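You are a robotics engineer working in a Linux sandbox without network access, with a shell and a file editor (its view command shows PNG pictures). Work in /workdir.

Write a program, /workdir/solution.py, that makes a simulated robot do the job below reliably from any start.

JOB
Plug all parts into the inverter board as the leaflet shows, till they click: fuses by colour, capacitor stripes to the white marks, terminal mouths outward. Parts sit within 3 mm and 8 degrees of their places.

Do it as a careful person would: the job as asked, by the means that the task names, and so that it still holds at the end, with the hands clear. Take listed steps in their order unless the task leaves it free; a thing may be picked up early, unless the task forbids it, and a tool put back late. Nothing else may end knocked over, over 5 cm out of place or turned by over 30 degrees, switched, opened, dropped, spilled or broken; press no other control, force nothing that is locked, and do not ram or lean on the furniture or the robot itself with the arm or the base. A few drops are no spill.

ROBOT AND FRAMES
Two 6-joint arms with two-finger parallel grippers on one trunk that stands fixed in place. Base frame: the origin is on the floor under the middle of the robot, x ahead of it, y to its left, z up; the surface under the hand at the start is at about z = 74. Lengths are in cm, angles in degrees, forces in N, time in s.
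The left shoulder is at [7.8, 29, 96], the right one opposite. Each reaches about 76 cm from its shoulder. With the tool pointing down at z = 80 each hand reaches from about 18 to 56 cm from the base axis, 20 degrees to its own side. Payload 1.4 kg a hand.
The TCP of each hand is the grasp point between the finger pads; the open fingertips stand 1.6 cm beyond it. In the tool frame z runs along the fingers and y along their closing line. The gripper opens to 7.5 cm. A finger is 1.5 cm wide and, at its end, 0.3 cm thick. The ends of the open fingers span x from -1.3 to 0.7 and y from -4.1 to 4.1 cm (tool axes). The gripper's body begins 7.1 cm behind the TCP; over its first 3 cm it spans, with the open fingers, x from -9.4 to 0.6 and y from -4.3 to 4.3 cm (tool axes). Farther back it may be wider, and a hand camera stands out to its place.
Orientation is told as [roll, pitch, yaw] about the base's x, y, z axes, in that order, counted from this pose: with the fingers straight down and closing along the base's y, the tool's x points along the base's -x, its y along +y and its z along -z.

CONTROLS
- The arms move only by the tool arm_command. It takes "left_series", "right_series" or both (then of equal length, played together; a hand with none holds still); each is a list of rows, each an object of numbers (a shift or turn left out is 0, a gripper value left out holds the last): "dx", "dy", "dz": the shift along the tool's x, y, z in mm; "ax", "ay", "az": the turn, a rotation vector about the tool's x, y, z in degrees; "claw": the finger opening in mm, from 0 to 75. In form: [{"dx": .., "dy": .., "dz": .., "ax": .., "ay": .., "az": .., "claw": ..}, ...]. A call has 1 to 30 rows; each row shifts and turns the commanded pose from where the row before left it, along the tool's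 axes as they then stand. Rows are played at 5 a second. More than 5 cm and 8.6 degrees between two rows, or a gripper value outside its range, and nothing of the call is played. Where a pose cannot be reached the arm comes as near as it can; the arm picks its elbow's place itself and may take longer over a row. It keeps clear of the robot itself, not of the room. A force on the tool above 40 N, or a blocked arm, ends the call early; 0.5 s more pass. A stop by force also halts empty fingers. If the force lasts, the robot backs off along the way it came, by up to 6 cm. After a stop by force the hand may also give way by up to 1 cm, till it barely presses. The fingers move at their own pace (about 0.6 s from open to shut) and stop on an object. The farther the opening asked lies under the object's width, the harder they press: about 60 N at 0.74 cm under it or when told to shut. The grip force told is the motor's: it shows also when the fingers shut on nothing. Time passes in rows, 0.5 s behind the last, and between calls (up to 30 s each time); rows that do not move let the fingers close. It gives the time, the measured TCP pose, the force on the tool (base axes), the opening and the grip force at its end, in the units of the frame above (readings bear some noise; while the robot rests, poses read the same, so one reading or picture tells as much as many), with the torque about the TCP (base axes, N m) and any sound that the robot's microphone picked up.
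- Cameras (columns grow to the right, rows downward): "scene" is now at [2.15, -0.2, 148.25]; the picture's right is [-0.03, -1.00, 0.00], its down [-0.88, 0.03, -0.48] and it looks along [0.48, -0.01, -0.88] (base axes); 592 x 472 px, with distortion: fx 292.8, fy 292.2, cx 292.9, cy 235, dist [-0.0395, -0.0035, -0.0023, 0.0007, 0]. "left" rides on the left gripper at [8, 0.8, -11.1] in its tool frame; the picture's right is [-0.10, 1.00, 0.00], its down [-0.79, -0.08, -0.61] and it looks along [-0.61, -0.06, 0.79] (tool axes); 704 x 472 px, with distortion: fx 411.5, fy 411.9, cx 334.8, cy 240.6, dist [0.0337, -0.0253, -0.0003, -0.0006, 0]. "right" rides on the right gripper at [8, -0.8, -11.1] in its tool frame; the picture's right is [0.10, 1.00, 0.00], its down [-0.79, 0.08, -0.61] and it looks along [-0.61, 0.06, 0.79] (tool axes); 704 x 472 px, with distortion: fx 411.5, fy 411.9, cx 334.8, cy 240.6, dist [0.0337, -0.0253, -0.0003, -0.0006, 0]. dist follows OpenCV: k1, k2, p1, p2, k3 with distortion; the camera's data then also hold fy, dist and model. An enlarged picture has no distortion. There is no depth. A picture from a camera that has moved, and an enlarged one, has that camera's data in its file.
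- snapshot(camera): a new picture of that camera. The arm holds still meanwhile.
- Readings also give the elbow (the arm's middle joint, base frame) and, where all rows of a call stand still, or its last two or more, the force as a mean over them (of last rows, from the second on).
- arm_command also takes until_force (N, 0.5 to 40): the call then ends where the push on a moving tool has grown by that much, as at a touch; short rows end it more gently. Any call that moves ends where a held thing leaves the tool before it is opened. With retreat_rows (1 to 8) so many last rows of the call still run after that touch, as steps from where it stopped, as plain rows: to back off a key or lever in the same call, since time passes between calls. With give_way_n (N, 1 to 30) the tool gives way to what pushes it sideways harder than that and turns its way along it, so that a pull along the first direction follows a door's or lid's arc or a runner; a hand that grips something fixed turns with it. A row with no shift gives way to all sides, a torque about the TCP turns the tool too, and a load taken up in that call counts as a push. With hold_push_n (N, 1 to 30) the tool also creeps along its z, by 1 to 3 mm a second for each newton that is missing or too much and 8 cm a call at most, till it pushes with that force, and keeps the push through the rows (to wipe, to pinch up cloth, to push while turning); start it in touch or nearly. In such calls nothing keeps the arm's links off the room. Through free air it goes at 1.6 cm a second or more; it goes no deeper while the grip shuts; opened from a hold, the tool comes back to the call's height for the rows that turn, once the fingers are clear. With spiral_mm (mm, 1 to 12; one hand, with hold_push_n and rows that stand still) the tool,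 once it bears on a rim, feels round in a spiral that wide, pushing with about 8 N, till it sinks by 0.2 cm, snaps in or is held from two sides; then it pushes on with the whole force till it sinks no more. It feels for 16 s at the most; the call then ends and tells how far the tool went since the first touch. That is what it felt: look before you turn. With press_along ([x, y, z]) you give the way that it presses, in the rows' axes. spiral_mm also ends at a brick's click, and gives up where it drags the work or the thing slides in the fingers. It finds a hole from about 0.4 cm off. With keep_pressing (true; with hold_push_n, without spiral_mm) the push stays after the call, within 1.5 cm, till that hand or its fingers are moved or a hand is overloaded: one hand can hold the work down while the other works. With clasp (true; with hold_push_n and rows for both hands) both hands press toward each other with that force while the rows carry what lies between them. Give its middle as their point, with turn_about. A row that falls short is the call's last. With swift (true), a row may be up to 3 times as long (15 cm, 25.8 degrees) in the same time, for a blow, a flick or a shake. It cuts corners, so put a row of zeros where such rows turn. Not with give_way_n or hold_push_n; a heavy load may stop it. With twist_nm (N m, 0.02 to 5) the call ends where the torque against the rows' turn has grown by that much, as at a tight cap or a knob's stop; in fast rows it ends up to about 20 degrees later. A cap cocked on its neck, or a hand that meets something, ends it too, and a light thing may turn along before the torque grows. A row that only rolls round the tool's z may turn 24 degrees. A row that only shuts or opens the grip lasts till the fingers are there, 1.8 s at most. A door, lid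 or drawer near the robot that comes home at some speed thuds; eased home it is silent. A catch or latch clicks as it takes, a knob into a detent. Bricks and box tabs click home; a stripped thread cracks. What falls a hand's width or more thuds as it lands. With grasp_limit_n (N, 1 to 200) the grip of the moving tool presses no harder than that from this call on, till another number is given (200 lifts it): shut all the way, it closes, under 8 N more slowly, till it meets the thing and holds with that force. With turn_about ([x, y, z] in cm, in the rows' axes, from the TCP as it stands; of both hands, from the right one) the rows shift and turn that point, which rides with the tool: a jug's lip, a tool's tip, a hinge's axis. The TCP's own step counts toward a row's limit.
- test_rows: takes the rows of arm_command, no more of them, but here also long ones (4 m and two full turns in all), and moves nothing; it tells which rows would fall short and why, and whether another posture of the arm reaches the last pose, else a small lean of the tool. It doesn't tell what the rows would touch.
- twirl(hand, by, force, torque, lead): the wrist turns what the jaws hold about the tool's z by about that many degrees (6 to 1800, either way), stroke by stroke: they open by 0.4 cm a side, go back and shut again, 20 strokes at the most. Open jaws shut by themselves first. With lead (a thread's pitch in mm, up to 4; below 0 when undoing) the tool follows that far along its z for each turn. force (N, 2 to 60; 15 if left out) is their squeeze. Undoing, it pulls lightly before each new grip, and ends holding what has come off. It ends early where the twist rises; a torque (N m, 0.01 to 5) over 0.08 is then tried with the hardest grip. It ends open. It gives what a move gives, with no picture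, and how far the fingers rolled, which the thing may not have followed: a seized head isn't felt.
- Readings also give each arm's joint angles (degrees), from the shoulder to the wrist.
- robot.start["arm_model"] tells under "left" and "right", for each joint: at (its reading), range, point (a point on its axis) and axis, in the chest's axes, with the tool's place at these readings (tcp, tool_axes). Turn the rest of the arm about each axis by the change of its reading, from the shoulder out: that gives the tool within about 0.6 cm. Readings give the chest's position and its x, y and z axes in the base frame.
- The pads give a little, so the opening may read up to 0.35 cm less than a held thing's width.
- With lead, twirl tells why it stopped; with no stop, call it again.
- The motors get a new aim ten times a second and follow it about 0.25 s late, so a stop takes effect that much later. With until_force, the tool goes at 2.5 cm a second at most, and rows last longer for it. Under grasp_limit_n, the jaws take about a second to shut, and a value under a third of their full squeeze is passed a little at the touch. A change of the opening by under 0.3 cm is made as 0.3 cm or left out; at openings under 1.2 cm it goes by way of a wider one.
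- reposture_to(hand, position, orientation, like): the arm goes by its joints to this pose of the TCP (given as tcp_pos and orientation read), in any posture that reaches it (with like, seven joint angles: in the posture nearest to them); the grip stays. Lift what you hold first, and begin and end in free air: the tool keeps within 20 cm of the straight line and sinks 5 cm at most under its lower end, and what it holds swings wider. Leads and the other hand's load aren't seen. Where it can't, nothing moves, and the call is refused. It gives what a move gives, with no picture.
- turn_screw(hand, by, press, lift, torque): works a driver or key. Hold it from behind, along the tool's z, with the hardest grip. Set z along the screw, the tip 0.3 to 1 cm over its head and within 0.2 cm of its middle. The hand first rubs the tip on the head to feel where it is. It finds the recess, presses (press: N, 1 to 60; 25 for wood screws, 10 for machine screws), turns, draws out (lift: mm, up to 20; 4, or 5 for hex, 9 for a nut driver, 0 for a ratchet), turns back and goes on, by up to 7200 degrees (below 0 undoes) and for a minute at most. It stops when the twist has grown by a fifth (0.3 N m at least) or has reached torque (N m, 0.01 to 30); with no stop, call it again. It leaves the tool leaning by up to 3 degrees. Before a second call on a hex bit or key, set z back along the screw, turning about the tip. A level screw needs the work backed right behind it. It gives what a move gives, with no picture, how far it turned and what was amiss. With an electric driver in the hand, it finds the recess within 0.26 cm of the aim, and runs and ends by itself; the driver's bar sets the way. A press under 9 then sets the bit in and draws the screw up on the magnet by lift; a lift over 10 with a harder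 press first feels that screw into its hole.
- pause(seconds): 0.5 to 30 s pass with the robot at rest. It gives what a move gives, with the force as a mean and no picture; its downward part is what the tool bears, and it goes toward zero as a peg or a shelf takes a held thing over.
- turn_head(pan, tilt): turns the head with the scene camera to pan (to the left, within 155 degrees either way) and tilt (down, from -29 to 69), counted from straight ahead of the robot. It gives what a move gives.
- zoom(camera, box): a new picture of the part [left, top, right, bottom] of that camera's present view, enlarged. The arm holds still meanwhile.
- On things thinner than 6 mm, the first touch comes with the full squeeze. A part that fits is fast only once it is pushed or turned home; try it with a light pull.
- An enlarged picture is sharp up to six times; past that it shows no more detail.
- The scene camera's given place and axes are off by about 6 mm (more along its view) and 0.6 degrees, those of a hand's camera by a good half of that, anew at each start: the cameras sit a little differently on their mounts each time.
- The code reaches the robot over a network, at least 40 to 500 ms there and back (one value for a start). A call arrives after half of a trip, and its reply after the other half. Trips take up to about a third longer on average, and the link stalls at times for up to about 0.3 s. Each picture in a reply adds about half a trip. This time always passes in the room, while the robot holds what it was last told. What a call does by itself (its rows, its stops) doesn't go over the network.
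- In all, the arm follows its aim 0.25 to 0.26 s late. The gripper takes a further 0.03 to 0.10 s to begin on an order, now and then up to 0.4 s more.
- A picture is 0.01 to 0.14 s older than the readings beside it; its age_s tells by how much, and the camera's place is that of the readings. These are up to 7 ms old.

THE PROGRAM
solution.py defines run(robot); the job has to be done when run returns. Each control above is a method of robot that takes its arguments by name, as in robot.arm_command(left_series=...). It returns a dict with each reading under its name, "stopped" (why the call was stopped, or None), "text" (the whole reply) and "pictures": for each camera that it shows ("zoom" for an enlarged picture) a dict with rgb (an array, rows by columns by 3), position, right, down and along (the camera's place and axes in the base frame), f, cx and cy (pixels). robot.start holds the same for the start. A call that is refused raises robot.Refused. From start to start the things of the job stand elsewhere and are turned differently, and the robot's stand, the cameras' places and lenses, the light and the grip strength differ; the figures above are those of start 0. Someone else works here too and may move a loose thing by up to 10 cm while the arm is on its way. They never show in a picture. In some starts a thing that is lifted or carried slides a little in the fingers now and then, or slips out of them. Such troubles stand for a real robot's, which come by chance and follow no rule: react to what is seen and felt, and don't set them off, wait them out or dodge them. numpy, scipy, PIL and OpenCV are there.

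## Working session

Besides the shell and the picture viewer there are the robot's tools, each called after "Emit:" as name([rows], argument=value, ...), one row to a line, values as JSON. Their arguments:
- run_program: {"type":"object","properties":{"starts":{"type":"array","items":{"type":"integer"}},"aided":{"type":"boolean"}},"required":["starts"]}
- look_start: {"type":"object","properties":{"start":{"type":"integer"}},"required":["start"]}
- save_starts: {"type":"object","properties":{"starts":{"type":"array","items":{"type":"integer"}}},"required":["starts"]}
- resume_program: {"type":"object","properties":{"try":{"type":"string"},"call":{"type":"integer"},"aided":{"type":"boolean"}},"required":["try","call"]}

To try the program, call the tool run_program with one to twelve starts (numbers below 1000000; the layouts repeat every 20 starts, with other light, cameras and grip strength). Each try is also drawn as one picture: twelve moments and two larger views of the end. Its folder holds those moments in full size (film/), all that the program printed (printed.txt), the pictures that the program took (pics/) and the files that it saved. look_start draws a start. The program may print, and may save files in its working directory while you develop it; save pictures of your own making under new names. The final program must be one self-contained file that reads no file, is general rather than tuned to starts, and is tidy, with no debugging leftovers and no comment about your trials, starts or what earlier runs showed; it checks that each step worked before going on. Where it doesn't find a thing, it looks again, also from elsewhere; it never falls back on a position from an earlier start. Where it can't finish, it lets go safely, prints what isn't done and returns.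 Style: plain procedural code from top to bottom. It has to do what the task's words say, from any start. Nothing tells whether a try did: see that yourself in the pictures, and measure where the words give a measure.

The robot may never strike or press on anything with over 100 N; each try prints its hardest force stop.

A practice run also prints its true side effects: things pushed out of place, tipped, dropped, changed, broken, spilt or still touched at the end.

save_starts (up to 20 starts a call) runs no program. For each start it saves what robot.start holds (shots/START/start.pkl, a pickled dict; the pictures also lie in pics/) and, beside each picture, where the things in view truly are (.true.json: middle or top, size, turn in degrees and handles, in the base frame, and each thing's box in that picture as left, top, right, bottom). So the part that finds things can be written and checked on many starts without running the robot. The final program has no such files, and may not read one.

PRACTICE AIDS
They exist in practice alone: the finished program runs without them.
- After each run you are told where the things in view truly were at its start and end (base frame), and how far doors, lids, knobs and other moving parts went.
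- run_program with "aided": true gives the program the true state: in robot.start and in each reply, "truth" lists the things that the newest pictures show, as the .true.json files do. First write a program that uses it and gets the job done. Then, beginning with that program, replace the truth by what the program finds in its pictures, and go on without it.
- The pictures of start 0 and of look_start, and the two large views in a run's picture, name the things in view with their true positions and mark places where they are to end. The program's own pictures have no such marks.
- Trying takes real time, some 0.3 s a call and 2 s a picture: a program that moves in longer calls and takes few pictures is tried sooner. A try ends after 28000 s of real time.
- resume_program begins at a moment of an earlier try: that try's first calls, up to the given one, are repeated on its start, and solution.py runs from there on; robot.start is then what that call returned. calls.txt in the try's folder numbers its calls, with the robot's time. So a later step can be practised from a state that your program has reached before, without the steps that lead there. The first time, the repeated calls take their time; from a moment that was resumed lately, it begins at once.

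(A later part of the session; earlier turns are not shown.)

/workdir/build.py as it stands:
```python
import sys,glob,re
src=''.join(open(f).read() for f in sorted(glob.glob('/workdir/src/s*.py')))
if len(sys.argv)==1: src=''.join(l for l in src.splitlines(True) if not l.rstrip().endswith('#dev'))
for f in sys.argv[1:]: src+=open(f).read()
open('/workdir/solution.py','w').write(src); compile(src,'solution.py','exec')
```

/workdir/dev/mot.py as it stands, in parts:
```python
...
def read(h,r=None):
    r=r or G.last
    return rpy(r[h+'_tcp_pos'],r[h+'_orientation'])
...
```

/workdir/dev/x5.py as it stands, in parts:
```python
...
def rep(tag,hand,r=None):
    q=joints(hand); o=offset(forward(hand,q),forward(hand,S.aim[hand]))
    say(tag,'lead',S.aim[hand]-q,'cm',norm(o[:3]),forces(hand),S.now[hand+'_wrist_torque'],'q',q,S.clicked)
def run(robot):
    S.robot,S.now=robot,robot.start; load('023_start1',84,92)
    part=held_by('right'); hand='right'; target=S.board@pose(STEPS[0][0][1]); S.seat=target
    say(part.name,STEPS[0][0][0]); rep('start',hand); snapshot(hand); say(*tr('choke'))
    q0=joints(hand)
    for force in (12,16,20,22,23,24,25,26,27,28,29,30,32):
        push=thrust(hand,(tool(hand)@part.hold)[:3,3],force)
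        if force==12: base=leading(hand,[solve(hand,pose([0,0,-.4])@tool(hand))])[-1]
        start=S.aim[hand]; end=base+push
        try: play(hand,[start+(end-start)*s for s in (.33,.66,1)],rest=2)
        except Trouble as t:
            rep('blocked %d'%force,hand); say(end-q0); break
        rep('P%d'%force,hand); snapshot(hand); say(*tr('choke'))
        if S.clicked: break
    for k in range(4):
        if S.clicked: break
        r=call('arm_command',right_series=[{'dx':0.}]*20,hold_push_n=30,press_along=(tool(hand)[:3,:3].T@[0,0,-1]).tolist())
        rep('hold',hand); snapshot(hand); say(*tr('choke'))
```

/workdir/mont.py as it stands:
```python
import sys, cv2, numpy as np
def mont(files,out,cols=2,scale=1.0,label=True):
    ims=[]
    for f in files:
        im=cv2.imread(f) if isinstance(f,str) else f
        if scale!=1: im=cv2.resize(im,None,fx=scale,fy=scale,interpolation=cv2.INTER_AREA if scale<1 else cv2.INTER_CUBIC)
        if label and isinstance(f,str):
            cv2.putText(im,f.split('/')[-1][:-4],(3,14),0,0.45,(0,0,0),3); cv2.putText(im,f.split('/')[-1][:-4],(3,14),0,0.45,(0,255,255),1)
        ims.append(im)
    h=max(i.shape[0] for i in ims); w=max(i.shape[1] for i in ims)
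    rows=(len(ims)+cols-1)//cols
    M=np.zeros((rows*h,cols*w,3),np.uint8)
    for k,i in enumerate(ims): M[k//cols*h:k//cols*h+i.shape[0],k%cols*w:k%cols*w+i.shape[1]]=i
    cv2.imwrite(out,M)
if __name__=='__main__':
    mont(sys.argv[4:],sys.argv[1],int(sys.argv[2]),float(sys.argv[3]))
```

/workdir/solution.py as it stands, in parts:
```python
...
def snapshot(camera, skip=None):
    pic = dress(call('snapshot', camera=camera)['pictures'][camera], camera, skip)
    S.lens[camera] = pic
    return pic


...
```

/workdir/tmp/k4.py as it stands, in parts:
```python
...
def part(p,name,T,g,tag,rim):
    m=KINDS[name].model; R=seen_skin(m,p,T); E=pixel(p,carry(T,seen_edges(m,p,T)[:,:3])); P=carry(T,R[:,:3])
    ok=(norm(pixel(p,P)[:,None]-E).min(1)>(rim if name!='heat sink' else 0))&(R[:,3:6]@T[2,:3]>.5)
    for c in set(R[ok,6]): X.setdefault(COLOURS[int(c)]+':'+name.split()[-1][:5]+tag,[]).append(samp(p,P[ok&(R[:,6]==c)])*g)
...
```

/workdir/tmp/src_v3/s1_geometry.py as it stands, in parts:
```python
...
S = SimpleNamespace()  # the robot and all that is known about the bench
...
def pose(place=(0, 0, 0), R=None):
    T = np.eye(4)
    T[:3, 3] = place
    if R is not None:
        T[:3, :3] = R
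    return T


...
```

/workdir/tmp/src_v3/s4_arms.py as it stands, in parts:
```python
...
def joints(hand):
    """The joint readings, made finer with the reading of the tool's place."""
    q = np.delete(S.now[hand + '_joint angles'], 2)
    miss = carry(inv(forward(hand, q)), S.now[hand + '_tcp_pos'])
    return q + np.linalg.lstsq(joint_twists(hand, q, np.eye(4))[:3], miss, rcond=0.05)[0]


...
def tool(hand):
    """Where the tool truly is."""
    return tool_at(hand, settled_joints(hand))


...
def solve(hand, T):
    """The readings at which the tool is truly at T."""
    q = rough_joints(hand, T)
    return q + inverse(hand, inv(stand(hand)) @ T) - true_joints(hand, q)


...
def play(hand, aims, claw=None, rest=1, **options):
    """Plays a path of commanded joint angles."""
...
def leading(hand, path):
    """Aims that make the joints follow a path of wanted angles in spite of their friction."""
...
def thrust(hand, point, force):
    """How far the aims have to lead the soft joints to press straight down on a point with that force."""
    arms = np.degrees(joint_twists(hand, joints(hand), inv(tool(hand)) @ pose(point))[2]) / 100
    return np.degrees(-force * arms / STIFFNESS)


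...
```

View /workdir/tmp/m.png

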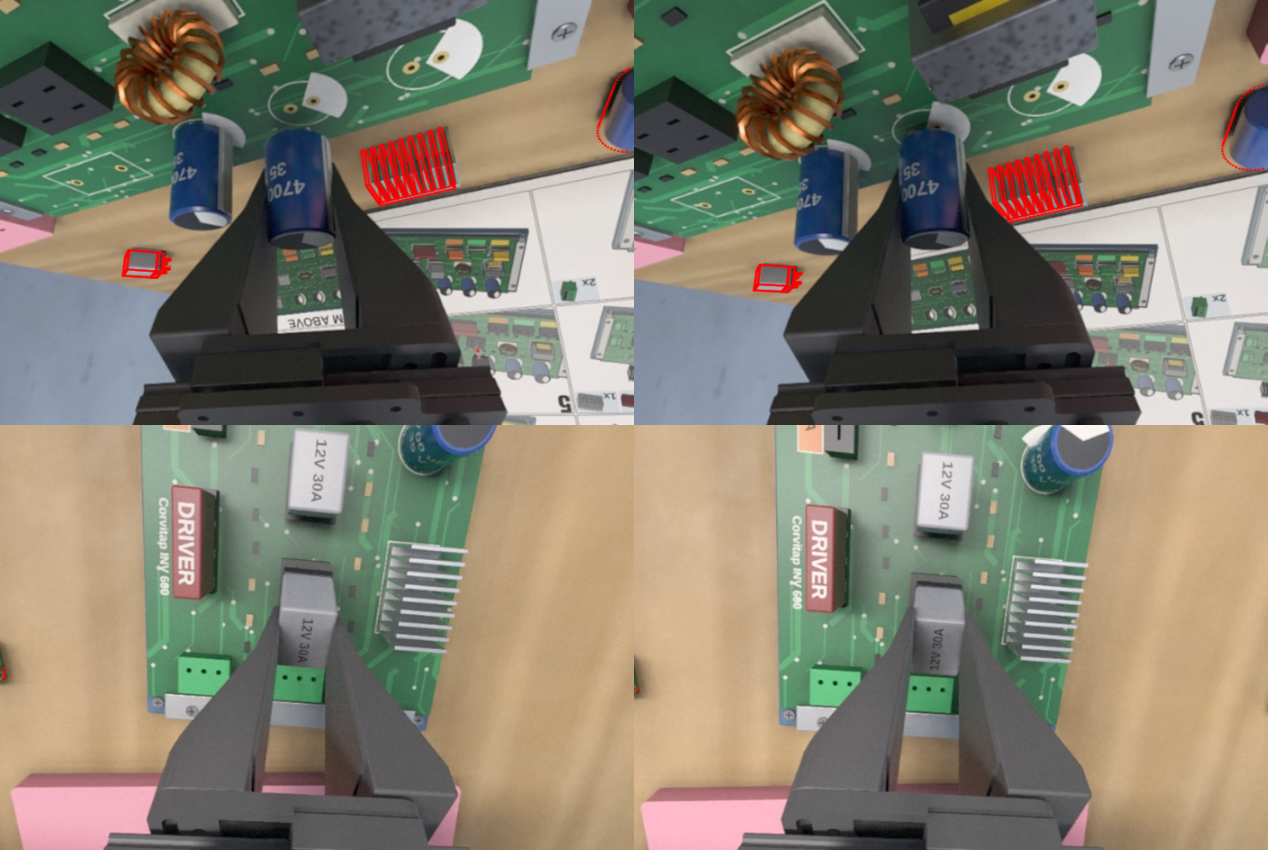

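```bash
cd /workdir && rm -f tmp/m.png; ls runs/023_start6/o0[79]*held.jpg | sed -n '1,12p' | xargs -n1 basename | tr '\n' ' '; python3 mont.py tmp/m.png 3 1 runs/023_start6/o0763_taker.jpg runs/023_start6/o0771_held.jpg runs/023_start6/o0774_held.jpg runs/023_start6/o0995_held.jpg runs/023_start6/o0998_held.jpg runs/023_start6/o0265_held.jpg; grep -E "^\[(99[0-9]) " runs/023_start6/out.txt | cut -c1-200; cat src/s3_vision.py
```

```text
o0710_held.jpg o0712_held.jpg o0723_held.jpg o0726_held.jpg o0731_held.jpg o0746_held.jpg o0759_held.jpg o0761_held.jpg o0771_held.jpg o0774_held.jpg o0778_held.jpg o0782_held.jpg [990 1771s]   taken 1.99 of 2.05 F=[ 2 -1  2] giver moved [0.02 .11 -.02]
[994 1779s]   held relay gap 1.99 [0.51 .57] [0.51 .67] [0.56 .83] [0.50 .63] [0.48 .71]
[994 1779s]      moved 0.83 [0.35 .03 -.06 .06 -24 -.04]
[994 1779s] OPTIONS relay right direct 2.86 handover None limit 18.10
[998 1789s]   held relay gap 1.99 [0.68 .75] [0.68 .75] [0.68 .75] [0.33 .63] [0.45 .72]
[998 1789s]      moved 0.75 [0.01 -.02 -.05 .02 -.21 .01]
[998 1789s]  ABOVE 0 aim [-.00 -.00] place [-.05 .11 1.76 .24 -.32 -.16] seat [0.07 .06 -.04 .18 .14 .11] lean 24.16 u [-.16 -.07] high 0


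# ---------------------------------------------------------------- fitting shapes to pictures
# A picture carries its camera's pose in the world ('pose') and the solids that hide things in it ('hiders').

def moved(solids, T, grow=0.):
    back = inv(T)
    return [faces @ back - [0, 0, 0, grow] for faces in solids]


def hidden(points, eye, solids):
    """Which points lie behind one of the convex solids, seen from the eye."""
    if not solids or not len(points):
        return np.zeros(len(points), bool)
    faces = np.vstack(solids).astype(np.float32)
    firsts = np.cumsum([0] + [len(s) for s in solids[:-1]])
    a = faces[:, :3] @ points.T.astype(np.float32) + (faces[:, 3:] + np.float32(0.012))
    b = (faces[:, :3] @ eye + faces[:, 3] + 0.012).astype(np.float32)[:, None]
    t = a / (a - b + np.float32(1e-9))
    enter = np.maximum.reduceat(np.where(a > 0, np.where(b > 0, 2, t), 0), firsts)
    leave = np.minimum.reduceat(np.where(b > 0, t, 1), firsts)
    return (enter < leave).any(0)


def lens(pic, C):
    """Pixels of points given in the camera's frame."""
    depth = np.maximum(C[..., 2], 0.1)
    x, y = C[..., 0] / depth, C[..., 1] / depth
    if 'dist' in pic:
        k1, k2, p1, p2, k3 = pic['dist']
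        r = np.minimum(x * x + y * y, 2)
        scale = 1 + r * (k1 + r * (k2 + r * k3))
        x, y = x * scale + 2 * p1 * x * y + p2 * (r + 2 * x * x), y * scale + p1 * (r + 2 * y * y) + 2 * p2 * x * y
    return np.stack([pic['f'] * x + pic['cx'], pic.get('fy', pic['f']) * y + pic['cy']], -1)


def pixel(pic, points):
    return lens(pic, carry(inv(pic['pose']), points))


def sight(pic, uv):
    """The direction in the world in which a pixel looks."""
    d = np.array([0., 0, 1])
    for _ in range(5):
        d[:2] += (uv - lens(pic, d)) / pic['f']
    return pic['pose'][:3, :3] @ unit(d)


def ground(pic, uv, z):
    """The point at height z that a pixel shows."""
    d = sight(pic, uv)
    return pic['pose'][:3, 3] + d * (z - pic['pose'][2, 3]) / min(d[2], -0.05)


def in_frame(pic, points, rim=3):
    uv = pixel(pic, points)
    return ((uv > rim) & (uv < np.array(pic['rgb'].shape[1::-1]) - 1 - rim)).all(-1)


def unhidden(rows, model, pic, T):
    rows = rows[in_frame(pic, carry(T, rows[:, :3]))]
    eye = carry(inv(T), pic['pose'][:3, 3])
    rows = rows[~hidden(rows[:, :3], eye, model.solids)]
    return rows[~hidden(carry(T, rows[:, :3]), pic['pose'][:3, 3], pic['hiders'])]


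def seen_edges(model, pic, T):
    """The outlines and creases of a model at pose T that the picture should show."""
    rows = model.edges
    view = unit(carry(inv(T), pic['pose'][:3, 3]) - rows[:, :3])
    a, b = (view * rows[:, 6:9]).sum(1), (view * rows[:, 9:12]).sum(1)
    crease = ((rows[:, 6:9] * rows[:, 9:12]).sum(1) < 0.6) & (a > 0.06) & (b > 0.06)
    return unhidden(rows[((a > 0) != (b > 0)) | crease], model, pic, T)


def seen_skin(model, pic, T):
    """Skin rows that the picture should show, with how squarely they face it in the last column."""
    rows = model.skin.copy()
    rows[:, 7] = (unit(carry(inv(T), pic['pose'][:3, 3]) - rows[:, :3]) * rows[:, 3:6]).sum(1)
    return unhidden(rows[rows[:, 7] > 0.15], model, pic, T)


def edge_pixels(pic, T, rows):
    """Camera-frame places, pixels, normals in the picture and weights of edge rows."""
    T = inv(pic['pose']) @ T
    C = carry(T, rows[:, :3])
    uv = lens(pic, C)
    along = lens(pic, C + 0.01 * rows[:, 3:6] @ T[:3, :3].T) - uv
    length = norm(along) + 1e-9
    weight = np.minimum(1, length * C[:, 2] / pic['f'] / 0.007) * rows[:, 12]
    return C, uv, along[:, ::-1] * [-1, 1] / length[:, None], weight


def log_colours(pic):
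    if 'log' not in pic:
        pic['log'] = np.log(cv2.GaussianBlur(pic['rgb'].astype(np.float32), (0, 0), 0.7) + 25)
    return pic['log']


def nearest_edges(pic, uv, normals, reach):
    """How far along each normal the picture has an edge, and how clear that edge is."""
    d = np.arange(-np.ceil(2 * reach) - 2, np.ceil(2 * reach) + 2.1, 0.5)
    places = (uv[:, None] + d[:, None] * normals[:, None]).astype(np.float32)
    aside = (normals[:, None, ::-1] * [1.2, -1.2]).astype(np.float32)
    profile = np.exp(sum(cv2.remap(log_colours(pic), places + s * aside, None, cv2.INTER_LINEAR,
                                   borderMode=cv2.BORDER_REPLICATE) for s in (-1, 0, 1)) / 3)
    slope, d = norm(profile[:, 3:] - profile[:, :-3]) / 1.5, (d[3:] + d[:-3]) / 2
    clear = slope / (slope + 0.025 * (profile[:, 3:] + profile[:, :-3]).mean(2))
    clear[:, 1:-1] *= (slope[:, 1:-1] >= slope[:, :-2]) & (slope[:, 1:-1] > slope[:, 2:])
    k = (clear * np.exp(-0.5 * (d / reach) ** 2))[:, 1:-1].argmax(1) + 1
    i = np.arange(len(k))
    a, b, c = slope[i, k - 1], slope[i, k], slope[i, k + 1]
    return d[k] + 0.25 * np.clip((a - c) / (a - 2 * b + c - 1e-6), -1, 1), clear[i, k] ** 2


def fit(model, pics, T, sigma, prior=None, frame=np.eye(4), reaches=(4, 3, 2, 1.5, 1.2, 1.2)):
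    """Moves a model from pose T onto the edges in the pictures.

    sigma: how far it may stray from the prior pose, as a nudge of the given frame of the model.
    Returns the pose, the information matrix of that nudge and the share of edges that match.
    """
    prior = T if prior is None else prior
    stiffness = np.diag(1 / np.square(sigma))
    for n, reach in enumerate(reaches):
        if n % 2 == 0:
            views = [(pic, rows) for pic in pics for rows in [seen_edges(model, pic, T)] if len(rows) > 9]
        if not views:
            return T, np.zeros((6, 6)), 0.
        table = []
        for pic, rows in views:
            C, uv, normals, weight = edge_pixels(pic, T, rows)
            F = inv(pic['pose']) @ T @ frame
            g = pic['f'] / C[:, 2:] * np.c_[normals, -(normals * C[:, :2]).sum(1) / C[:, 2]]
            table.append(np.column_stack([g @ F[:3, :3], np.radians(np.cross(C - F[:3, 3], g)) @ F[:3, :3],
                                          *nearest_edges(pic, uv, normals, reach), weight]))
        table = np.vstack(table)
        J, (miss, clear, weight) = table[:, :6], table[:, 6:].T
        pull, step = stiffness @ offset(prior @ frame, T @ frame), np.zeros(6)
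        for width in (1, 0.6, 0.45, 0.45):
            w = weight * clear / (1 + ((miss - J @ step) / (reach * width)) ** 2) ** 2 * 0.6 / reach ** 2
            information = J.T @ (J * w[:, None])
            step = np.linalg.solve(information + stiffness, J.T @ (w * miss) - pull)
        T = nudge(T @ frame, step) @ inv(frame)
    return T, information, (weight * clear * np.exp(-0.5 * ((miss - J @ step) / 0.9) ** 2)).sum() / weight.sum()


def edge_field(pic, blur):
    """The direction (as a doubled angle) and clearness of the edges at each pixel."""
    if ('field', blur) not in pic:
        gx, gy = (cv2.Sobel(log_colours(pic), -1, *order, scale=1 / 8) for order in ((1, 0), (0, 1)))
        xx, yy, xy = (gx * gx).sum(2), (gy * gy).sum(2), (gx * gy).sum(2)
        field = np.dstack([xx - yy, 2 * xy]) / (xx + yy + 0.005)[..., None]
        pic['field', blur] = cv2.GaussianBlur(field, (0, 0), blur).reshape(-1, 2) * np.float32(np.hypot(1, blur / 1.2))
    return pic['field', blur]


def shift_grid(radius, step):
    line = np.arange(-(radius // step), radius // step + 1) * step
    grid = np.stack(np.meshgrid(line, line), -1).reshape(-1, 2)
    return grid[norm(grid) <= radius + 0.5].astype(int)


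def shifted_pixels(pic, uv, shifts):
    height, width = pic['rgb'].shape[:2]
    u, v = np.rint(uv).astype(int).T[:, :, None]
    return np.clip(v + shifts[:, 1], 0, height - 1) * width + np.clip(u + shifts[:, 0], 0, width - 1)


def edge_scores(model, pic, T, shifts, blur):
    """How well the model's edges lie on the picture's, for each shift in pixels."""
    rows = seen_edges(model, pic, T)
    if len(rows) < 10:
        return np.zeros(len(shifts))
    _, uv, normals, weight = edge_pixels(pic, T, rows[::len(rows) // 300 + 1])
    field, i = edge_field(pic, blur), shifted_pixels(pic, uv, shifts)
    x, y = normals.T
    return ((weight * (x * x - y * y)) @ field[i, 0] + (weight * 2 * x * y) @ field[i, 1]) / weight.sum()


def swung(pic, T, shift):
    """Pose T, swung about the camera so that it appears shifted by so many pixels."""
    middle, eye = np.array(pic['rgb'].shape[1::-1]) / 2, pic['pose'][:3, 3]
    swing = rot(np.degrees(np.cross(sight(pic, middle), sight(pic, middle + shift))))
    return pose(eye - swing @ eye, swing) @ T


def search(model, pic, guesses, radius, sigma, keep=2):
    """Looks for a large model round several guessed poses and fits the best of them."""
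    shifts, found = shift_grid(radius, 4), []
    for T in guesses:
        scores = edge_scores(model, pic, T, shifts, 2.5)
        found.append((scores.max(), swung(pic, T, shifts[scores.argmax()])))
    fits = []
    for _, T in sorted(found, key=lambda f: -f[0])[:keep]:
        T = fit(model, [pic], T, sigma, reaches=(8, 8, 6, 5, 4, 3))[0]
        fits.append(fit(model, [pic], T, sigma, reaches=(3, 2, 2, 1.5, 1.2, 1.2)))
    return max(fits, key=lambda f: f[2])[ WARN:0@0.032] global loadsave.cpp:275 findDecoder imread_('runs/023_start6/o0995_held.jpg'): can't open/read file: check file path/integrity
Traceback (most recent call last):
  File "/workdir/mont.py", line 16, in <module>
    mont(sys.argv[4:],sys.argv[1],int(sys.argv[2]),float(sys.argv[3]))
    ~~~~^^^^^^^^^^^^^^^^^^^^^^^^^^^^^^^^^^^^^^^^^^^^^^^^^^^^^^^^^^^^^^
  File "/workdir/mont.py", line 10, in mont
    h=max(i.shape[0] for i in ims); w=max(i.shape[1] for i in ims)
  File "/workdir/mont.py", line 10, in <genexpr>
    h=max(i.shape[0] for i in ims); w=max(i.shape[1] for i in ims)
          ^^^^^^^
AttributeError: 'NoneType' object has no attribute 'shape'
```

View /workdir/tmp/m.png

```text
The path /workdir/tmp/m.png does not exist. Please provide a valid path.
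```

```bash
cd /workdir && rm -f tmp/m.png; python3 mont.py tmp/m.png 3 1 runs/023_start6/o0763_taker.jpg runs/023_start6/o0771_held.jpg runs/023_start6/o0774_held.jpg runs/023_start6/o0994_held.jpg runs/023_start6/o0998_held.jpg runs/023_start6/o0265_held.jpg; cat src/s2_models.py
```

```text
# ---------------------------------------------------------------- shapes of the things

# The ranges of hue, saturation and value of each colour, in a light in which the bench's wood looks like WOOD.
WOOD = np.array([200, 170, 122], np.float32)
ANY_HUE = (-99, 399)
SHADES = {
    'wood': ((32, 41), (0.31, 0.49), (0.3, 1.3)),
    'foam': ((-38, -9), (0.17, 0.47), (0.5, 1.8)),
    'dark': (ANY_HUE, (0, 0.28), (0, 0.48)),
    'grey': (ANY_HUE, (0, 0.15), (0.4, 1.0)),
    'white': (ANY_HUE, (0, 0.2), (0.7, 2)),
    'blue': ((212, 245), (0.25, 1), (0.15, 2)),
    'red': ((-5, 8), (0.38, 0.8), (0.2, 0.85)),
    'green': ((118, 155), (0.35, 0.9), (0.25, 2)),
    'yellow': ((43, 68), (0.52, 1), (0.55, 2)),
    'orange': ((14, 32), (0.56, 1), (0.6, 2)),
    'copper': ((15, 38), (0.52, 1), (0.1, 0.65)),
}
COLOURS = list(SHADES)


def build(pieces, pitch=0.12):
    """Makes a model for the camera from convex pieces (corners, colour or None, weight of its edges).

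    Edge rows: place, direction, the normals of both faces, weight. Skin rows: place, normal, colour, piece.
    """
    edges, skin, solids = [], [np.zeros((0, 8))], []
    rng = np.random.default_rng(0)
    for k, (corners, colour, weight) in enumerate(pieces):
        hull = ConvexHull(corners)
        normals = hull.equations[:, :3]
        if hull.volume / hull.area > 0.012:
            solids.append(planes(corners))
        for i, c in itertools.product(range(len(normals)), range(3)):
            j = hull.neighbors[i, c]
            a, b = corners[hull.simplices[i, c - 1]], corners[hull.simplices[i, c - 2]]
            if weight and j > i and normals[i] @ normals[j] < 0.9999 and norm(b - a) > 0.06:
                n = max(1, int(norm(b - a) / pitch))
                edges.append(np.c_[a + (np.arange(n)[:, None] + 0.5) / n * (b - a),
                                   np.tile(np.r_[unit(b - a), normals[i], normals[j], weight], (n, 1))])
        if colour:
            faces = corners[hull.simplices]
            area = np.cumsum(norm(np.cross(faces[:, 1] - faces[:, 0], faces[:, 2] - faces[:, 0])) / 2)
            n = int(area[-1] * 10) + 1
            i = np.searchsorted(area, (np.arange(n) + 0.5) / n * area[-1])
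            skin.append(np.c_[np.einsum('nk,nkd->nd', rng.dirichlet([1.6] * 3, n), faces[i]), normals[i],
                              np.tile([COLOURS.index(colour), k], (n, 1))])
    edges, skin = np.vstack(edges), np.vstack(skin)
    for k, piece in enumerate(pieces):
        faces = planes(piece[0])
        edges = edges[(edges[:, :3] @ faces[:, :3].T + faces[:, 3]).max(1) > -0.004]
        skin = skin[((skin[:, :3] @ faces[:, :3].T + faces[:, 3]).max(1) > 0.001) | (skin[:, 7] == k)]
    return SimpleNamespace(edges=edges, skin=skin, solids=solids, corners=np.vstack([p[0] for p in pieces]))


def print_at(z):
    return z - 0.01, z + 0.01


def disc(radius, z, corners=12):
    return rod([(radius, h) for h in print_at(z)], corners)


def sector(radius, z, half):
    return np.vstack([rod([(radius, h) for h in print_at(z)], 9, (180 - half, 180 + half)),
                      [[0, 0, h] for h in print_at(z)]])


def pairs(x, y):
    return sorted({(a * x, b * y) for a in (-1, 1) for b in (-1, 1)})


def pins(places, length):
    return [(rod([(0.055, 0), (0.055, 0.12 - length), (0.02, -length)], 8) + [x, y, 0], None, 1) for x, y in places]


def blades(places, width, length):
    return [(box(width, 0.08, (-length, 0)) + [x, y, 0], None, 1) for x, y in places]


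def capacitor_shape():
    return [(rod([(1.15, 0), (1.256, 0.106), (1.256, 3.894), (1.15, 4)]), 'blue', 1),
            (disc(1.06, 4, 24), 'dark', 1), (sector(1.06, 4.01, 66), 'white', 1),
            (rod([(1.27, 0.07), (1.27, 3.88)], 4, (158, 202)), 'white', 1)] + pins(pairs(0.5, 0), 0.7)


def relay_shape():
    return [(box(2.75, 2.02, (0, 0.54)), 'dark', 1),
            (box(2.73, 1.99, (0.54, 3.27)), 'grey', 1)] + blades(pairs(0.8, 0.5), 0.47, 0.8)


def fuse_shape(colour):
    return [(box(2.85, 0.68, (0, 1.84)), colour, 1),
            (box(2.9, 0.87, (1.84, 2.15)), colour, 1)] + blades(pairs(0.8, 0), 0.77, 1.1)


def driver_shape():
    letters = [box(0.15, 0.63, print_at(2.79)) + [x, 0.01, 0] for x in (-1.555, -0.93, -0.3, 0.515, 1.1)]
    letters += [box((0.59, 0.95), 0.11, print_at(2.79)) + [0, y, 0] for y in (-0.25, 0.02, 0.27)]
    return ([(box(4.34, 1.16, (0.03, 2.77)), 'red', 1)] + [(stroke, 'white', 1) for stroke in letters]
            + blades([(-0.73, 0)], 2.2, 0.73) + blades([(1.45, 0)], 0.68, 0.73))


def terminal_shape():
    ways = (-0.76, 0, 0.76)
    return ([(box(1.56, 2.35, (0, 1.85)), 'green', 1), (box((0.3, 0.78), 2.12, print_at(1.85)), 'dark', 1)]
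            + [(box(print_at(0.78), 0.53, (0.47, 1.18)) + [0, y, 0], 'dark', 1) for y in ways]
            + [(disc(0.24, 1.85) + [-0.2, y, 0], 'grey', 1) for y in ways] + pins([(-0.3, y) for y in ways], 0.83))


def heat_sink_shape():
    fins = [(box(0.18, 2.36, (0.48, 3.38)) + [0.5525 * k, 0, 0], 'grey', 1 if abs(k) == 4 else 0.5)
            for k in range(-4, 5)]
    return [(box(4.6, 2.36, (0, 0.48)), 'grey', 1)] + fins + pins(pairs(1.6, 0), 0.8)


def transformer_shape():
    winding = np.vstack([box(x, y, (0.63, 2.34)) for x, y in ((2.24, 2.29), (2.06, 2.71), (1.64, 2.89))])
    return ([(box(3.6, 1.57, (0.04, 2.94)), 'dark', 1), (winding, 'yellow', 1),
             (box(1.53, 2.14, print_at(2.52)), 'yellow', 1)]
            + [(box(2.44, 2.97, z), 'dark', 1) for z in ((0.28, 0.63), (2.34, 2.52))]
            + [(box(3.39, 0.48, (0, 0.28)) + [0, y, 0], 'dark', 1) for y in (-1.11, 1.11)] + pins(pairs(1.1, 0.8), 0.8))


def choke_shape():
    tube = np.radians([-90, -54, -18, 18, 54, 90])
    ring = rod(zip(1.05 + 0.55 * np.cos(tube), 0.66 * np.sin(tube)), 18)[:, [0, 2, 1]] + [0, 0, 1.95]
    return [(box(3.4, 1.53, (0, 0.39)), 'white', 1), (ring, 'copper', 0.35)] + pins(pairs(1.1, 0), 0.73)


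def kind(shape, colour, size, pin, flat=1, ways=2, faces=None):
    """A kind of part. Its frame lies in the middle of the face that sits on the board, z up, x as on the board.

    size: the body; pin: length of the pins; flat: the axis that points up when it lies; ways: 2 if a half turn about z
    leaves it alike; faces: the boxes within which fingers that close along x or along y find a hold.
    """
    whole = (size[0], size[1], (0, size[2]))
    return SimpleNamespace(model=build(shape), colour=colour, size=np.array(size), pin=pin, flat=flat, ways=ways,
                           faces=[box(*face) for face in faces or (whole, whole)])


KINDS = {
    'choke': kind(choke_shape(), 'copper', (3.4, 1.56, 3.5), 0.73, faces=((3.4, 1.5, (0, 2.3)), (2.6, 1.5, (0, 3.3)))),
    'transformer': kind(transformer_shape(), 'yellow', (3.6, 3.0, 2.95), 0.8,
                        faces=((3.6, 1.6, (0, 2.95)), (2.4, 3.0, (0.3, 2.5)))),
    'capacitor': kind(capacitor_shape(), 'blue', (2.5, 2.5, 4.0), 0.7, flat=0, ways=1,
                      faces=((2.5, 1.0, (0, 4)), (1.0, 2.5, (0, 4)))),
    'driver': kind(driver_shape(), 'red', (4.4, 1.16, 2.8), 0.73, ways=1),
    'heat sink': kind(heat_sink_shape(), 'grey', (4.6, 2.4, 3.4), 0.8),
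    'relay': kind(relay_shape(), 'grey', (2.78, 2.05, 3.3), 0.8),
    'yellow fuse': kind(fuse_shape('yellow'), 'yellow', (2.9, 0.86, 2.17), 1.1),
    'green fuse': kind(fuse_shape('green'), 'green', (2.9, 0.86, 2.17), 1.1),
    'orange fuse': kind(fuse_shape('orange'), 'orange', (2.9, 0.86, 2.17), 1.1),
    'terminal': kind(terminal_shape(), 'green', (1.58, 2.38, 1.87), 0.83, flat=0, ways=1),
}

# The leaflet's steps, in order. Places are in the board's frame: x along it toward the terminals, z up from its face.
STEPS = [
    [('choke', (-3.6, -0.2, 0)), ('transformer', (-9.5, -0.2, 0))],
    [('capacitor', (x, 5.2, 0)) for x in (-0.4, -5.2, -10)],
    [('heat sink', (6.5, 5.4, 0)), ('driver', (5, -5, 0.9))],
    [('relay', (x, 0, 1)) for x in (2, 7)],
    [('orange fuse', (-1.4, -4.8, 1.3)), ('green fuse', (-5.8, -4.8, 1.3)), ('yellow fuse', (-10.2, -4.8, 1.3))],
    [('terminal', (11.8, y, 0.9)) for y in (0.2, -4.8)],
]
SOCKETS = {'driver': (4.8, 1.2), 'relay': (3.2, 2.4), 'fuse': (3.4, 1.3), 'terminal': (2.0, 2.6)}
TABLE_Z, FOAM_Z, BOARD_Z = 74., 75.4, 76.2


def board_shape():
    """The board's outline, its sockets and the print round each place."""
    pieces = [box(27, 16, (-0.02, 0)), box(1.46, 13.95, (0, 0.27)) + [13.95, 0, 0],
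              box(1.46, 13.95, (0, 0.27)) - [13.95, 0, 0]]
    frames = {'choke': (3.55, 1.76, 1.1, 0), 'transformer': (3.75, 3.15, 1.1, 0.8), 'heat sink': (4.76, 2.57, 1.6, 0)}
    for name, (x, y, z) in itertools.chain(*STEPS):
        name = name.replace('heat sink', 'heat_sink').split()[-1].replace('_', ' ')
        marks = [box(*SOCKETS[name], (0, z))] if name in SOCKETS else []
        if name in frames:
            w, t, *pitch = frames[name]
            marks += [box(w + 0.13, t + 0.13, print_at(0)), box(w - 0.13, t - 0.13, print_at(0.008))]
            marks += [disc(r, h) + [a, b, 0] for a, b in pairs(*pitch) for r, h in ((0.29, 0.016), (0.11, 0.024))]
        elif name == 'capacitor':
            marks += [sector(1.82, 0, 55), disc(0.29, 0) + [0.5, 0, 0]]
            marks += [disc(0.11, 0.008) + [a, 0, 0] for a in (-0.5, 0.5)]
        elif name == 'fuse':
            marks += [box(3.26, 1.26, print_at(0)) - [0, 1.6, 0]]
            marks += [box(0.84, 0.16, print_at(z)) + [a, 0, 0] for a in (-0.8, 0.8)]
        elif name == 'relay':
            marks += [box(0.52, 0.16, print_at(z)) + [a, b, 0] for a, b in pairs(0.8, 0.5)]
        elif name == 'driver':
            marks += [box(span, 0.2, print_at(z)) for span in ((-1.82, 0.42), (1.08, 1.82))]
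        else:
            marks += [disc(0.12, z) + [-0.3, b, 0] for b in (-0.76, 0, 0.76)]
        pieces += [mark + [x, y, 0] for mark in marks]
    return [(piece, None, 1) for piece in pieces]


BOARD = build(board_shape(), 0.25)
FOAM = build([(box(12.4, 28, (-1.4, 0)), None, 1)], 0.3)

# Sections through a finger in the tool frame, from its tip back: z, the span in x, the span in y from the gap's edge.
FINGER = [(1.5, (-0.73, 0.54), (-0.01, 0.26)), (-1.33, (-2.6, 0.68), (-0.01, 0.63)),
          (-4.0, (-4.2, 0.73), (0.12, 1.72)), (-7.1, (-8.0, 0.7), (0.33, 2.9))]


def finger_pieces(gap):
    cuts = [box(x, y, (z,)) + [0, gap / 2, 0] for z, x, y in FINGER]
    return [np.vstack(pair) * [1, s, 1] for s in (-1, 1) for pair in zip(cuts, cuts[1:])]


def hand_solids(gap):
    """What a hand hides from a camera, in the tool frame."""
    return [planes(p) for p in finger_pieces(gap) + [box((-9.4, 1.1), 11, (-10.3, -6.8)),
                                                     box((-7.6, -1.2), 6.4, (-21, -10.3))]]


def finger_model(gap):
    """The long edges and the tips of the fingers."""
    model = build([(piece, None, 1) for piece in finger_pieces(gap)])
    z, lengthwise = model.edges[:, 2], abs(model.edges[:, 5]) > 0.3
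    model.edges = model.edges[(lengthwise & (z > -5.5)) | (z > 1.2)]
    return model
```

View /workdir/tmp/m.png

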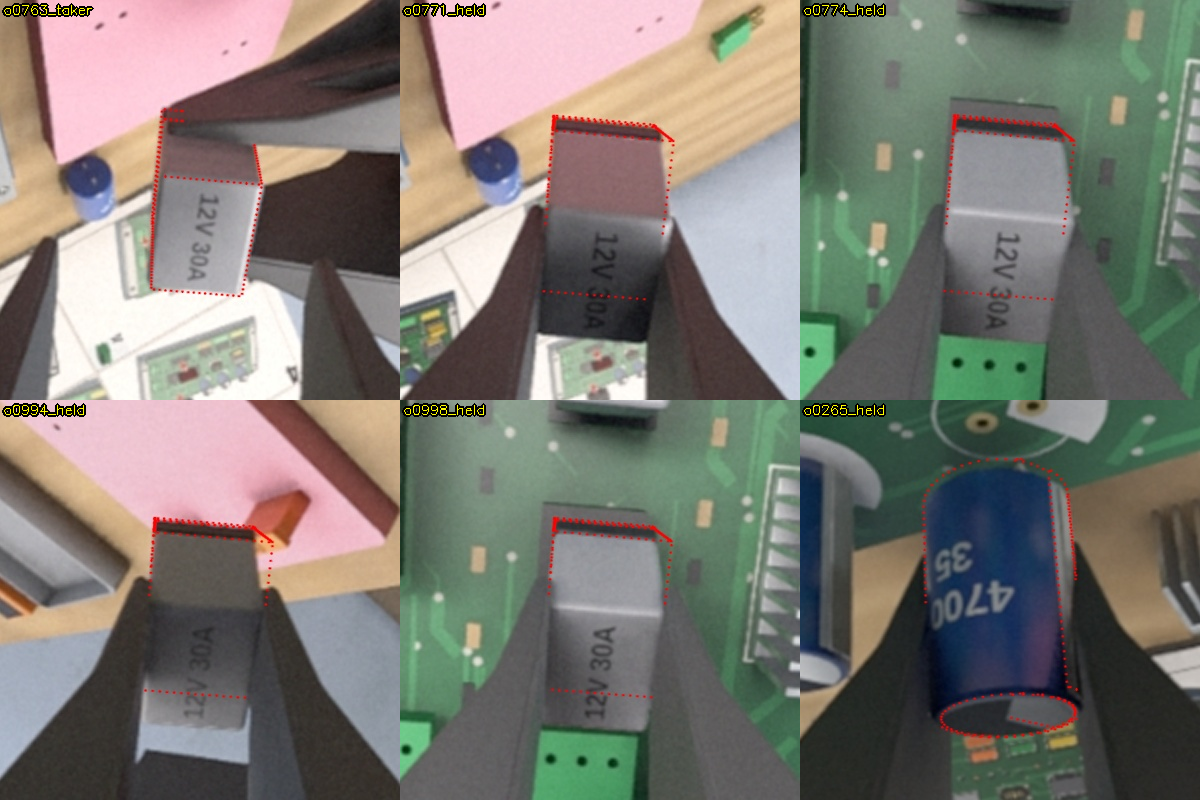

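```bash
cd /workdir && cat > dev/x6.py <<'E'
def run(robot):
    r=robot.snapshot(camera='scene')
    for t in r['truth']:
        if t['centre'][2]>77.5: print({k:v for k,v in t.items() if k in('name','centre','yaw','tilt','size')})
    r=robot.snapshot(camera='left')
    for t in r['truth']:
        if t['centre'][2]>77.5: print('L',t)
E
cp dev/x6.py solution.py; grep -E "^\[(26[5-9]|27[0-7]) " runs/023_start6/out.txt | cut -c1-190; grep -E "^\[(37[7-9]|38[0-6]) " runs/023_start1/out.txt | cut -c1-190
```

```text
[265 540s]   weak board 0.36
[265 540s]   held capacitor gap 2.30 [0.89 .96] [0.90 .97] [0.90 .97] [0.69 .90] [0.72 .87]
[265 540s]      ways [0.82 .94] [0.79 .90]
[265 540s]      moved 0.97 [0.02 .04 -.00 .19 -.13 -.11]
[265 540s]  ABOVE 0 aim [-.00 -.00] place [0.32 .02 1.66 .09 -.43 -.14] seat [-.29 .04 -.14 .06 .49 .01] lean 30.65 u [-.68 -1.50] high 0
[267 544s]    steered 2 0.03 q3 55.75
[268 546s]  LAND place [0.11 .06 .62 -.21 -.11 .08] pin 0.70 F=[-2  0  7]
[270 548s]   weak board 0.16
[270 548s]   held capacitor gap 2.30 [0.92 1.00] [0.92 .99] [0.92 .99] [0.64 .84] [0.78 .92]
[270 548s]      ways [0.81 .94] [0.83 .95]
[270 548s]      moved 1.00 [-.01 -.02 .00 -.09 .07 .08]
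[270 548s]  PRESS 12 place [0.22 -.03 .82 .11 -.02 .20] F=[-5  4 16] False
[274 553s]   weak board 0.18
[274 553s]   held capacitor gap 2.30 [0.93 1.00] [0.93 1.00] [0.93 1.00] [0.73 .94] [0.76 .91]
[274 553s]      ways [0.85 .96] [0.81 .94]
[274 553s]      moved 1.00 [-.01 -.02 .01 .06 -.02 .12]
[274 553s]  ABOVE 1 aim [-.06 -.12] place [-.31 -.29 .81 -.77 .50 -.04] seat [-.28 .05 -.05 -.08 .31 -.07] lean 29.51 u [-.68 -1.50] high 0.08
[277 558s]   held capacitor gap 2.30 [0.86 .92] [0.86 .92] [0.86 .92] [0.74 .88] [0.64 .86]
[277 558s]      ways [0.77 .88] [0.75 .86]
[277 558s]      moved 0.92 [0.01 .02 -.01 -.00 -.05 -.07]
[277 558s]  ABOVE 2 aim [-.06 -.12] place [-.18 -.09 2.01 -.25 .05 -.24] seat [-.23 .02 -.15 -.02 .30 .12] lean 30.19 u [-.68 -1.50] high 0.08
[377 678s]   weak board 0.38
[377 678s]   held choke gap 1.41 [0.74 .84] [0.64 .78] [0.44 .73] [0.52 .80] [0.44 .67]
[377 678s]      moved 0.84 [-.01 .01 .00 .02 .06 -.06]
[377 678s]  ABOVE 8 aim [0.91 .08] place [1.27 -.41 1.65 -1.28 -.75 -.15] seat [-.21 -.16 -.06 .11 -.07 .24] lean 14.02 u [1.08 .11] high 0.70
[379 681s]    steered 2 0.07 q3 47.27
[380 683s]  LAND place [0.88 .02 1.45 -.51 .07 -.19] pin 0.73 F=[-8 -9  6]
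[382 685s]   held choke gap 1.41 [0.69 .79] [0.61 .76] [0.43 .71] [0.61 .76] [0.45 .67]
[382 685s]      moved 0.79 [-.01 -.01 -.02 -.05 .09 .04]
[382 685s]  PRESS 12 place [0.85 .02 1.54 -.34 .19 -.14] F=[-3 -3 16] False
[386 690s]   held choke gap 1.41 [0.67 .76] [0.57 .70] [0.38 .67] [0.38 .61] [0.44 .71]
[386 690s]      moved 0.76 [-.00 .00 -.00 .01 .04 .01]
[386 690s]  ABOVE 9 aim [0.95 .12] place [0.75 -.07 2.69 -.15 -.14 .36] seat [-.05 .00 -.07 .04 -.05 -.01] lean 14.46 u [1.08 .11] high 0.70
```

Emit:
resume_program(try="runs/023_start6", call=271, aided=true)

```text
start 6: the program ran to its end; ended at 551 s after 2 calls; force stops 0; side effects: inv can2 is still touched; picture: runs/026_start6/film.png
truly, at the start (base frame, cm): smoothing capacitor middle [61.6, 9.7, 75.2], turned -177.0 degrees; smoothing capacitor middle [38.7, 10.8, 77.0], turned -89.0 degrees; smoothing capacitor middle [45.9, 10.8, 77.0], turned -89.0 degrees; heat sink middle [62.8, -1.3, 75.2], turned -89.0 degrees; drive transformer middle [33.1, -14.6, 75.5], turned -105.0 degrees; ring choke middle [42.2, 24.6, 74.8], turned 145.0 degrees; changeover relay middle [36.9, -23.7, 75.4], turned -43.0 degrees; blade fuse middle [31.5, 17.5, 75.9], turned -89.0 degrees; blade fuse middle [62.3, 25.6, 74.4], turned 16.0 degrees; blade fuse middle [31.5, 10.7, 75.9], turned -89.0 degrees; driver module middle [37.0, -5.5, 74.9], turned -111.0 degrees; terminal plug middle [49.1, -38.5, 75.9], turned -86.0 degrees; terminal plug middle [29.1, -22.5, 74.8], turned -175.0 degrees; multimeter middle [33.5, 46.5, 75.1], turned -90.0 degrees; tray middle [39.5, 34.0, 75.1], turned -90.0 degrees; fuse tin middle [44.0, 45.5, 75.0], turned -90.0 degrees
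truly, at the end (base frame, cm): smoothing capacitor middle [61.6, 9.7, 75.2], turned -177.0 degrees; smoothing capacitor middle [52.7, -9.1, 77.9], turned -90.0 degrees; smoothing capacitor middle [53.1, -4.7, 78.6], turned -95.0 degrees; heat sink middle [62.8, -1.3, 75.2], turned -89.0 degrees; drive transformer middle [47.3, 0.0, 77.4], turned -90.0 degrees; ring choke middle [47.3, -6.0, 77.6], turned -90.0 degrees; changeover relay middle [36.9, -23.7, 75.4], turned -43.0 degrees; changeover relay middle [69.7, -29.6, 75.0], turned -56.0 degrees; blade fuse middle [31.5, 17.4, 75.9], turned -90.0 degrees; blade fuse middle [31.5, 10.6, 75.9], turned -90.0 degrees; driver module middle [37.0, -5.5, 74.9], turned -111.0 degrees; terminal plug middle [49.1, -38.5, 75.9], turned -86.0 degrees; terminal plug middle [29.1, -22.5, 74.8], turned -175.0 degrees; parts holder middle [42.3, 14.0, 74.7], turned -90.0 degrees; inverter leaflet middle [79.5, -0.9, 87.3], turned -89.0 degrees; parts holder middle [45.2, -35.3, 74.7], turned -86.0 degrees
{'name': 'smoothing capacitor', 'centre': [52.7, -9.1, 77.9], 'size': [2.5, 2.5, 4.7], 'yaw': -90.0, 'tilt': 1}
{'name': 'smoothing capacitor', 'centre': [53.0, -4.7, 78.6], 'size': [2.5, 2.5, 4.7], 'yaw': -95.0, 'tilt': 1}
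{'name': 'ring choke', 'centre': [47.3, -6.0, 77.6], 'size': [3.4, 1.6, 4.2], 'yaw': -90.0, 'tilt': 0}
{'name': 'inverter leaflet', 'centre': [79.5, -0.9, 87.3], 'size': [42.0, 19.3, 26.5], 'yaw': -89.0, 'tilt': 0}
L {'name': 'smoothing capacitor', 'centre': [52.7, -9.1, 77.9], 'size': [2.5, 2.5, 4.7], 'yaw': -90.0, 'tilt': 1, 'foot_top_z': [75.5, 80.2]}
L {'name': 'smoothing capacitor', 'centre': [53.1, -4.7, 78.6], 'size': [2.5, 2.5, 4.7], 'yaw': -95.0, 'tilt': 1, 'foot_top_z': [76.2, 80.9]}
L {'name': 'ring choke', 'centre': [47.3, -6.0, 77.6], 'size': [3.4, 1.6, 4.2], 'yaw': -90.0, 'tilt': 0, 'foot_top_z': [75.5, 79.7]}
L {'name': 'inverter leaflet', 'centre': [79.5, -0.9, 87.3], 'size': [42.0, 19.3, 26.5], 'yaw': -89.0, 'tilt': 0, 'foot_top_z': [74.0, 100.5]}
```

```bash
cd /workdir && python3 - <<'E'
s=open('dev/x5.py').read()
s=s[:s.index("    q0=joints(hand)")]+'''    base=leading(hand,[solve(hand,pose([0,0,-.4])@tool(hand))])[-1]; unit_push=thrust(hand,(tool(hand)@part.hold)[:3,3],1)
    def to(force,n=3,rest=2):
        start=S.aim[hand]; end=base+force*unit_push
        try: play(hand,[start+(end-start)*(k+1)/n for k in range(n)],rest=rest)
        except Trouble as t:
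            rep('blocked %d'%force,hand); return False
        rep('P%d n%d r%d'%(force,n,rest),hand); return True
    for f,n,r in ((12,4,2),(26,4,2),(4,4,2),(28,6,2),(28,1,10),(4,4,2),(30,8,0),(30,1,0),(4,4,2),(29,6,2),(30,1,3),(31,1,3),(32,1,3),(33,1,3),(34,1,3),(35,1,3),(36,1,3)):
        if not to(f,n,r): break
'''
open('dev/x7.py','w').write(s)
E
python3 build.py dev/tail.py dev/x7.py
```

```text
(no output)
```

Emit:
resume_program(try="runs/023_start1", call=92)

```text
start 1: the program ran to its end; ended at 260 s after 5 calls; force stops 0; side effects: inv choke is still touched; picture: runs/027_start1/film.png
truly, at the start (base frame, cm): smoothing capacitor middle [65.2, 32.8, 75.2], turned 64.0 degrees; smoothing capacitor middle [34.7, 24.3, 77.0], turned -92.0 degrees; smoothing capacitor middle [41.9, 24.1, 77.0], turned -92.0 degrees; heat sink middle [56.2, -5.1, 75.2], turned 2.0 degrees; drive transformer middle [61.8, -21.5, 75.5], turned 130.0 degrees; ring choke middle [57.1, 10.2, 74.8], turned 21.0 degrees; changeover relay middle [25.5, -4.2, 75.0], turned 6.0 degrees; changeover relay middle [28.8, 7.7, 75.0], turned 64.0 degrees; blade fuse middle [34.8, 37.4, 74.4], turned 166.0 degrees; blade fuse middle [48.5, 44.7, 74.4], turned -22.0 degrees; blade fuse middle [27.5, 24.5, 75.9], turned -92.0 degrees; driver module middle [27.4, 16.4, 74.6], turned 36.0 degrees; terminal plug middle [44.4, -20.9, 75.9], turned -90.0 degrees; terminal plug middle [30.0, -20.8, 75.9], turned -90.0 degrees; parts holder middle [38.4, 27.6, 74.7], turned -92.0 degrees; parts holder middle [40.9, -17.5, 74.7], turned -90.0 degrees
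truly, at the end (base frame, cm): smoothing capacitor middle [65.2, 32.8, 75.2], turned 64.0 degrees; smoothing capacitor middle [34.7, 24.3, 77.0], turned -92.0 degrees; smoothing capacitor middle [41.9, 24.1, 77.0], turned -92.0 degrees; ring choke middle [42.3, 9.2, 77.7], turned -90.0 degrees; changeover relay middle [25.5, -4.2, 75.0], turned 6.0 degrees; changeover relay middle [28.8, 7.7, 75.0], turned 64.0 degrees; blade fuse middle [34.8, 37.4, 74.4], turned 166.0 degrees; blade fuse middle [48.5, 44.7, 74.4], turned -22.0 degrees; blade fuse middle [27.5, 24.5, 75.9], turned -92.0 degrees; driver module middle [27.4, 16.4, 74.6], turned 36.0 degrees; parts holder middle [38.4, 27.6, 74.7], turned -92.0 degrees; parts holder middle [40.9, -17.5, 74.7], turned -90.0 degrees; multimeter middle [28.5, 61.5, 75.1], turned -90.0 degrees; tray middle [34.5, 49.0, 75.1], turned -90.0 degrees; inverter leaflet middle [74.3, 6.4, 87.3], turned -92.0 degrees; fuse tin middle [39.0, 60.5, 75.0], turned -90.0 degrees
```

```bash
cd /workdir && cut -c1-200 $(ls -d runs/02*_start1 | tail -1)/out.txt; sed -n 36,114p src/s6_setup.py
```

```text
[0 251s] choke choke
[0 251s] start lead [-.03 3.54 .55 1.28 .27 -.00] cm 3.97 F=[-3 -3  8] [0.02, -0.03, 0.03] q [46 58 59 45 75 -40] False
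[1 251s]
[2 254s] P12 n4 r2 lead [0.08 5.45 2.45 2.50 1.11 -.02] cm 7.32 F=[ 0  0 15] [0.15, -0.06, -0.05] q [46 58 60 43 75 -40] False
[3 256s] P26 n4 r2 lead [-.05 10 4.94 5.15 2.52 -.07] cm 13.71 F=[ 0  0 27] [0.33, -0.03, -0.09] q [46 59 60 44 75 -40] False
[4 258s] P4 n4 r2 lead [0.13 2.71 .98 .68 .40 -.00] cm 3.36 F=[-4 -4  7] [0.19, -0.14, -0.06] q [46 58 60 44 75 -40] False
[5 260s]   text: stopped in row 8 (right hand): the arm was blocked; the commanded pose is now the measured one
[5 260s] blocked 28 lead [0.00 .00 .00 .00 .00 .00] cm 0.00 F=[-1 -2  6] [0.2, -0.13, -0.03] q [46 58 60 44 75 -40] False
        if quality > 0.45:
            S.board = pose([T[0, 3], T[1, 3], BOARD_Z], rot([0, 0, np.degrees(np.arctan2(T[1, 0], T[0, 0]))]))
            S.scene_fix = S.board @ inv(T) @ S.scene_fix
            snapshot('scene')
            return
    raise Trouble('the board is not in sight')


def find_stand():
    """Places the robot's stand in the world frame by its front edge."""
    edge = build([(box(STAND[0], 70, print_at(STAND[2][1])), None, 1)], 0.5)
    edge.edges = edge.edges[edge.edges[:, 0] > STAND[0][1] - 0.1]
    T, _, quality = fit(edge, [dict(S.lens['scene'], hiders=[])], np.eye(4), [1, 0.01, 0.01, 0.01, 0.01, 1],
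                        reaches=(6, 5, 4, 3, 2, 1.5))
    say('  stand', offset(np.eye(4), T), quality)  #dev
    if quality > 0.35:
        S.stand = block(T, *STAND, name='stand')


def sight_board(pic, q):
    """Notes for the arm's calibration where a picture, taken at joints q, shows the board. Returns whether it does."""
    hand = pic['camera']
    camera = tool_at(hand, q) @ mount(hand)
    pic = dict(pic, pose=camera, hiders=moved(pic['hiders'], camera @ inv(pic['pose'])))
    guesses = [camera @ turn(z=a) @ inv(camera) @ S.board for a in range(-9, 10, 3)]
    T, information, quality = search(BOARD, pic, guesses, 90, [2, 2, 2, 4, 4, 4], keep=3)
    say('  sighted', hand, quality, offset(S.board, T))  #dev
    if quality > 0.42:
        S.sightings[hand].append((q, inv(camera) @ T, weigh(information, 0.05, 0.08)))
        calibrate(hand)
    return quality > 0.42


def sight_fingers(pic):
    hand, T = pic['camera'], tool(pic['camera'])
    model, pic = finger_model(gap(hand)), dict(pic, hiders=[])
    T, information, quality = search(model, pic, [T], 28, [0.4] * 3 + [0.3] * 3)
    if quality > 0.3:
        S.finger_sightings[hand].append((None, inv(pic['pose']) @ T, weigh(information, 0.04, 0.25)))


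def viewpoints(hand, point, distances):
    """Postures in which the hand's camera looks at the place round a point."""
    rng, views = np.random.default_rng(1), []
    blocks, balls = obstacles(), hand_balls(7.5)
    for _ in range(4000):
        R = rot([*rng.uniform(-38, 38, 2), 0]) @ rot([0, 0, rng.uniform(-180, 180)]) @ DOWN
        aim = carry(mount(hand), np.array([0, -0.2, 1]) * rng.uniform(*distances))
        T = pose(point + rng.uniform(-1, 1, 3) * [3, 6, 0] - R @ aim, R)
        q = rough_joints(hand, T)
        if slack(q) > 6 and clearance(placed(T, balls), blocks) > 3.5:
            views.append(q)
    return np.array(views)


def board_views(hand):
    """Postures, as unlike each other as may be, from which the hand's camera sees the board."""
    views = viewpoints(hand, carry(S.board, [0, -1, 0]), (19, 27))
    scale = np.array([2, 1.5, 1, 1, 1.3, 0.5])
    chosen = [views[norm((views - [30, 30, 85, 60, 90, 0]) * scale).argmin()]]
    while len(chosen) < 7:
        chosen.append(views[norm((views[:, None] - chosen) * scale).min(1).argmax()])
    return chosen[:1] + sorted(chosen[1:], key=lambda q: q[5])


def calibrate_arm(hand):
    pics, unclear = [], []
    for n, q in enumerate(board_views(hand)):
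        with suppress(Trouble):
            travel(hand, q, claw=(7.5, 2, 4.5)[n % 3], rest=3)
        pic = snapshot(hand, BOARD)
        if n < 3:
            sight_fingers(pic)
        unclear = [look for look in [(pic, settled_joints(hand))] + unclear if not sight_board(*look)]
        pics.append(dress(pic, hand, None))
    if len(S.sightings[hand]) < 4:
        raise Trouble('the %s camera does not find the board' % hand)
    balance(pics)
    park(hand)
```

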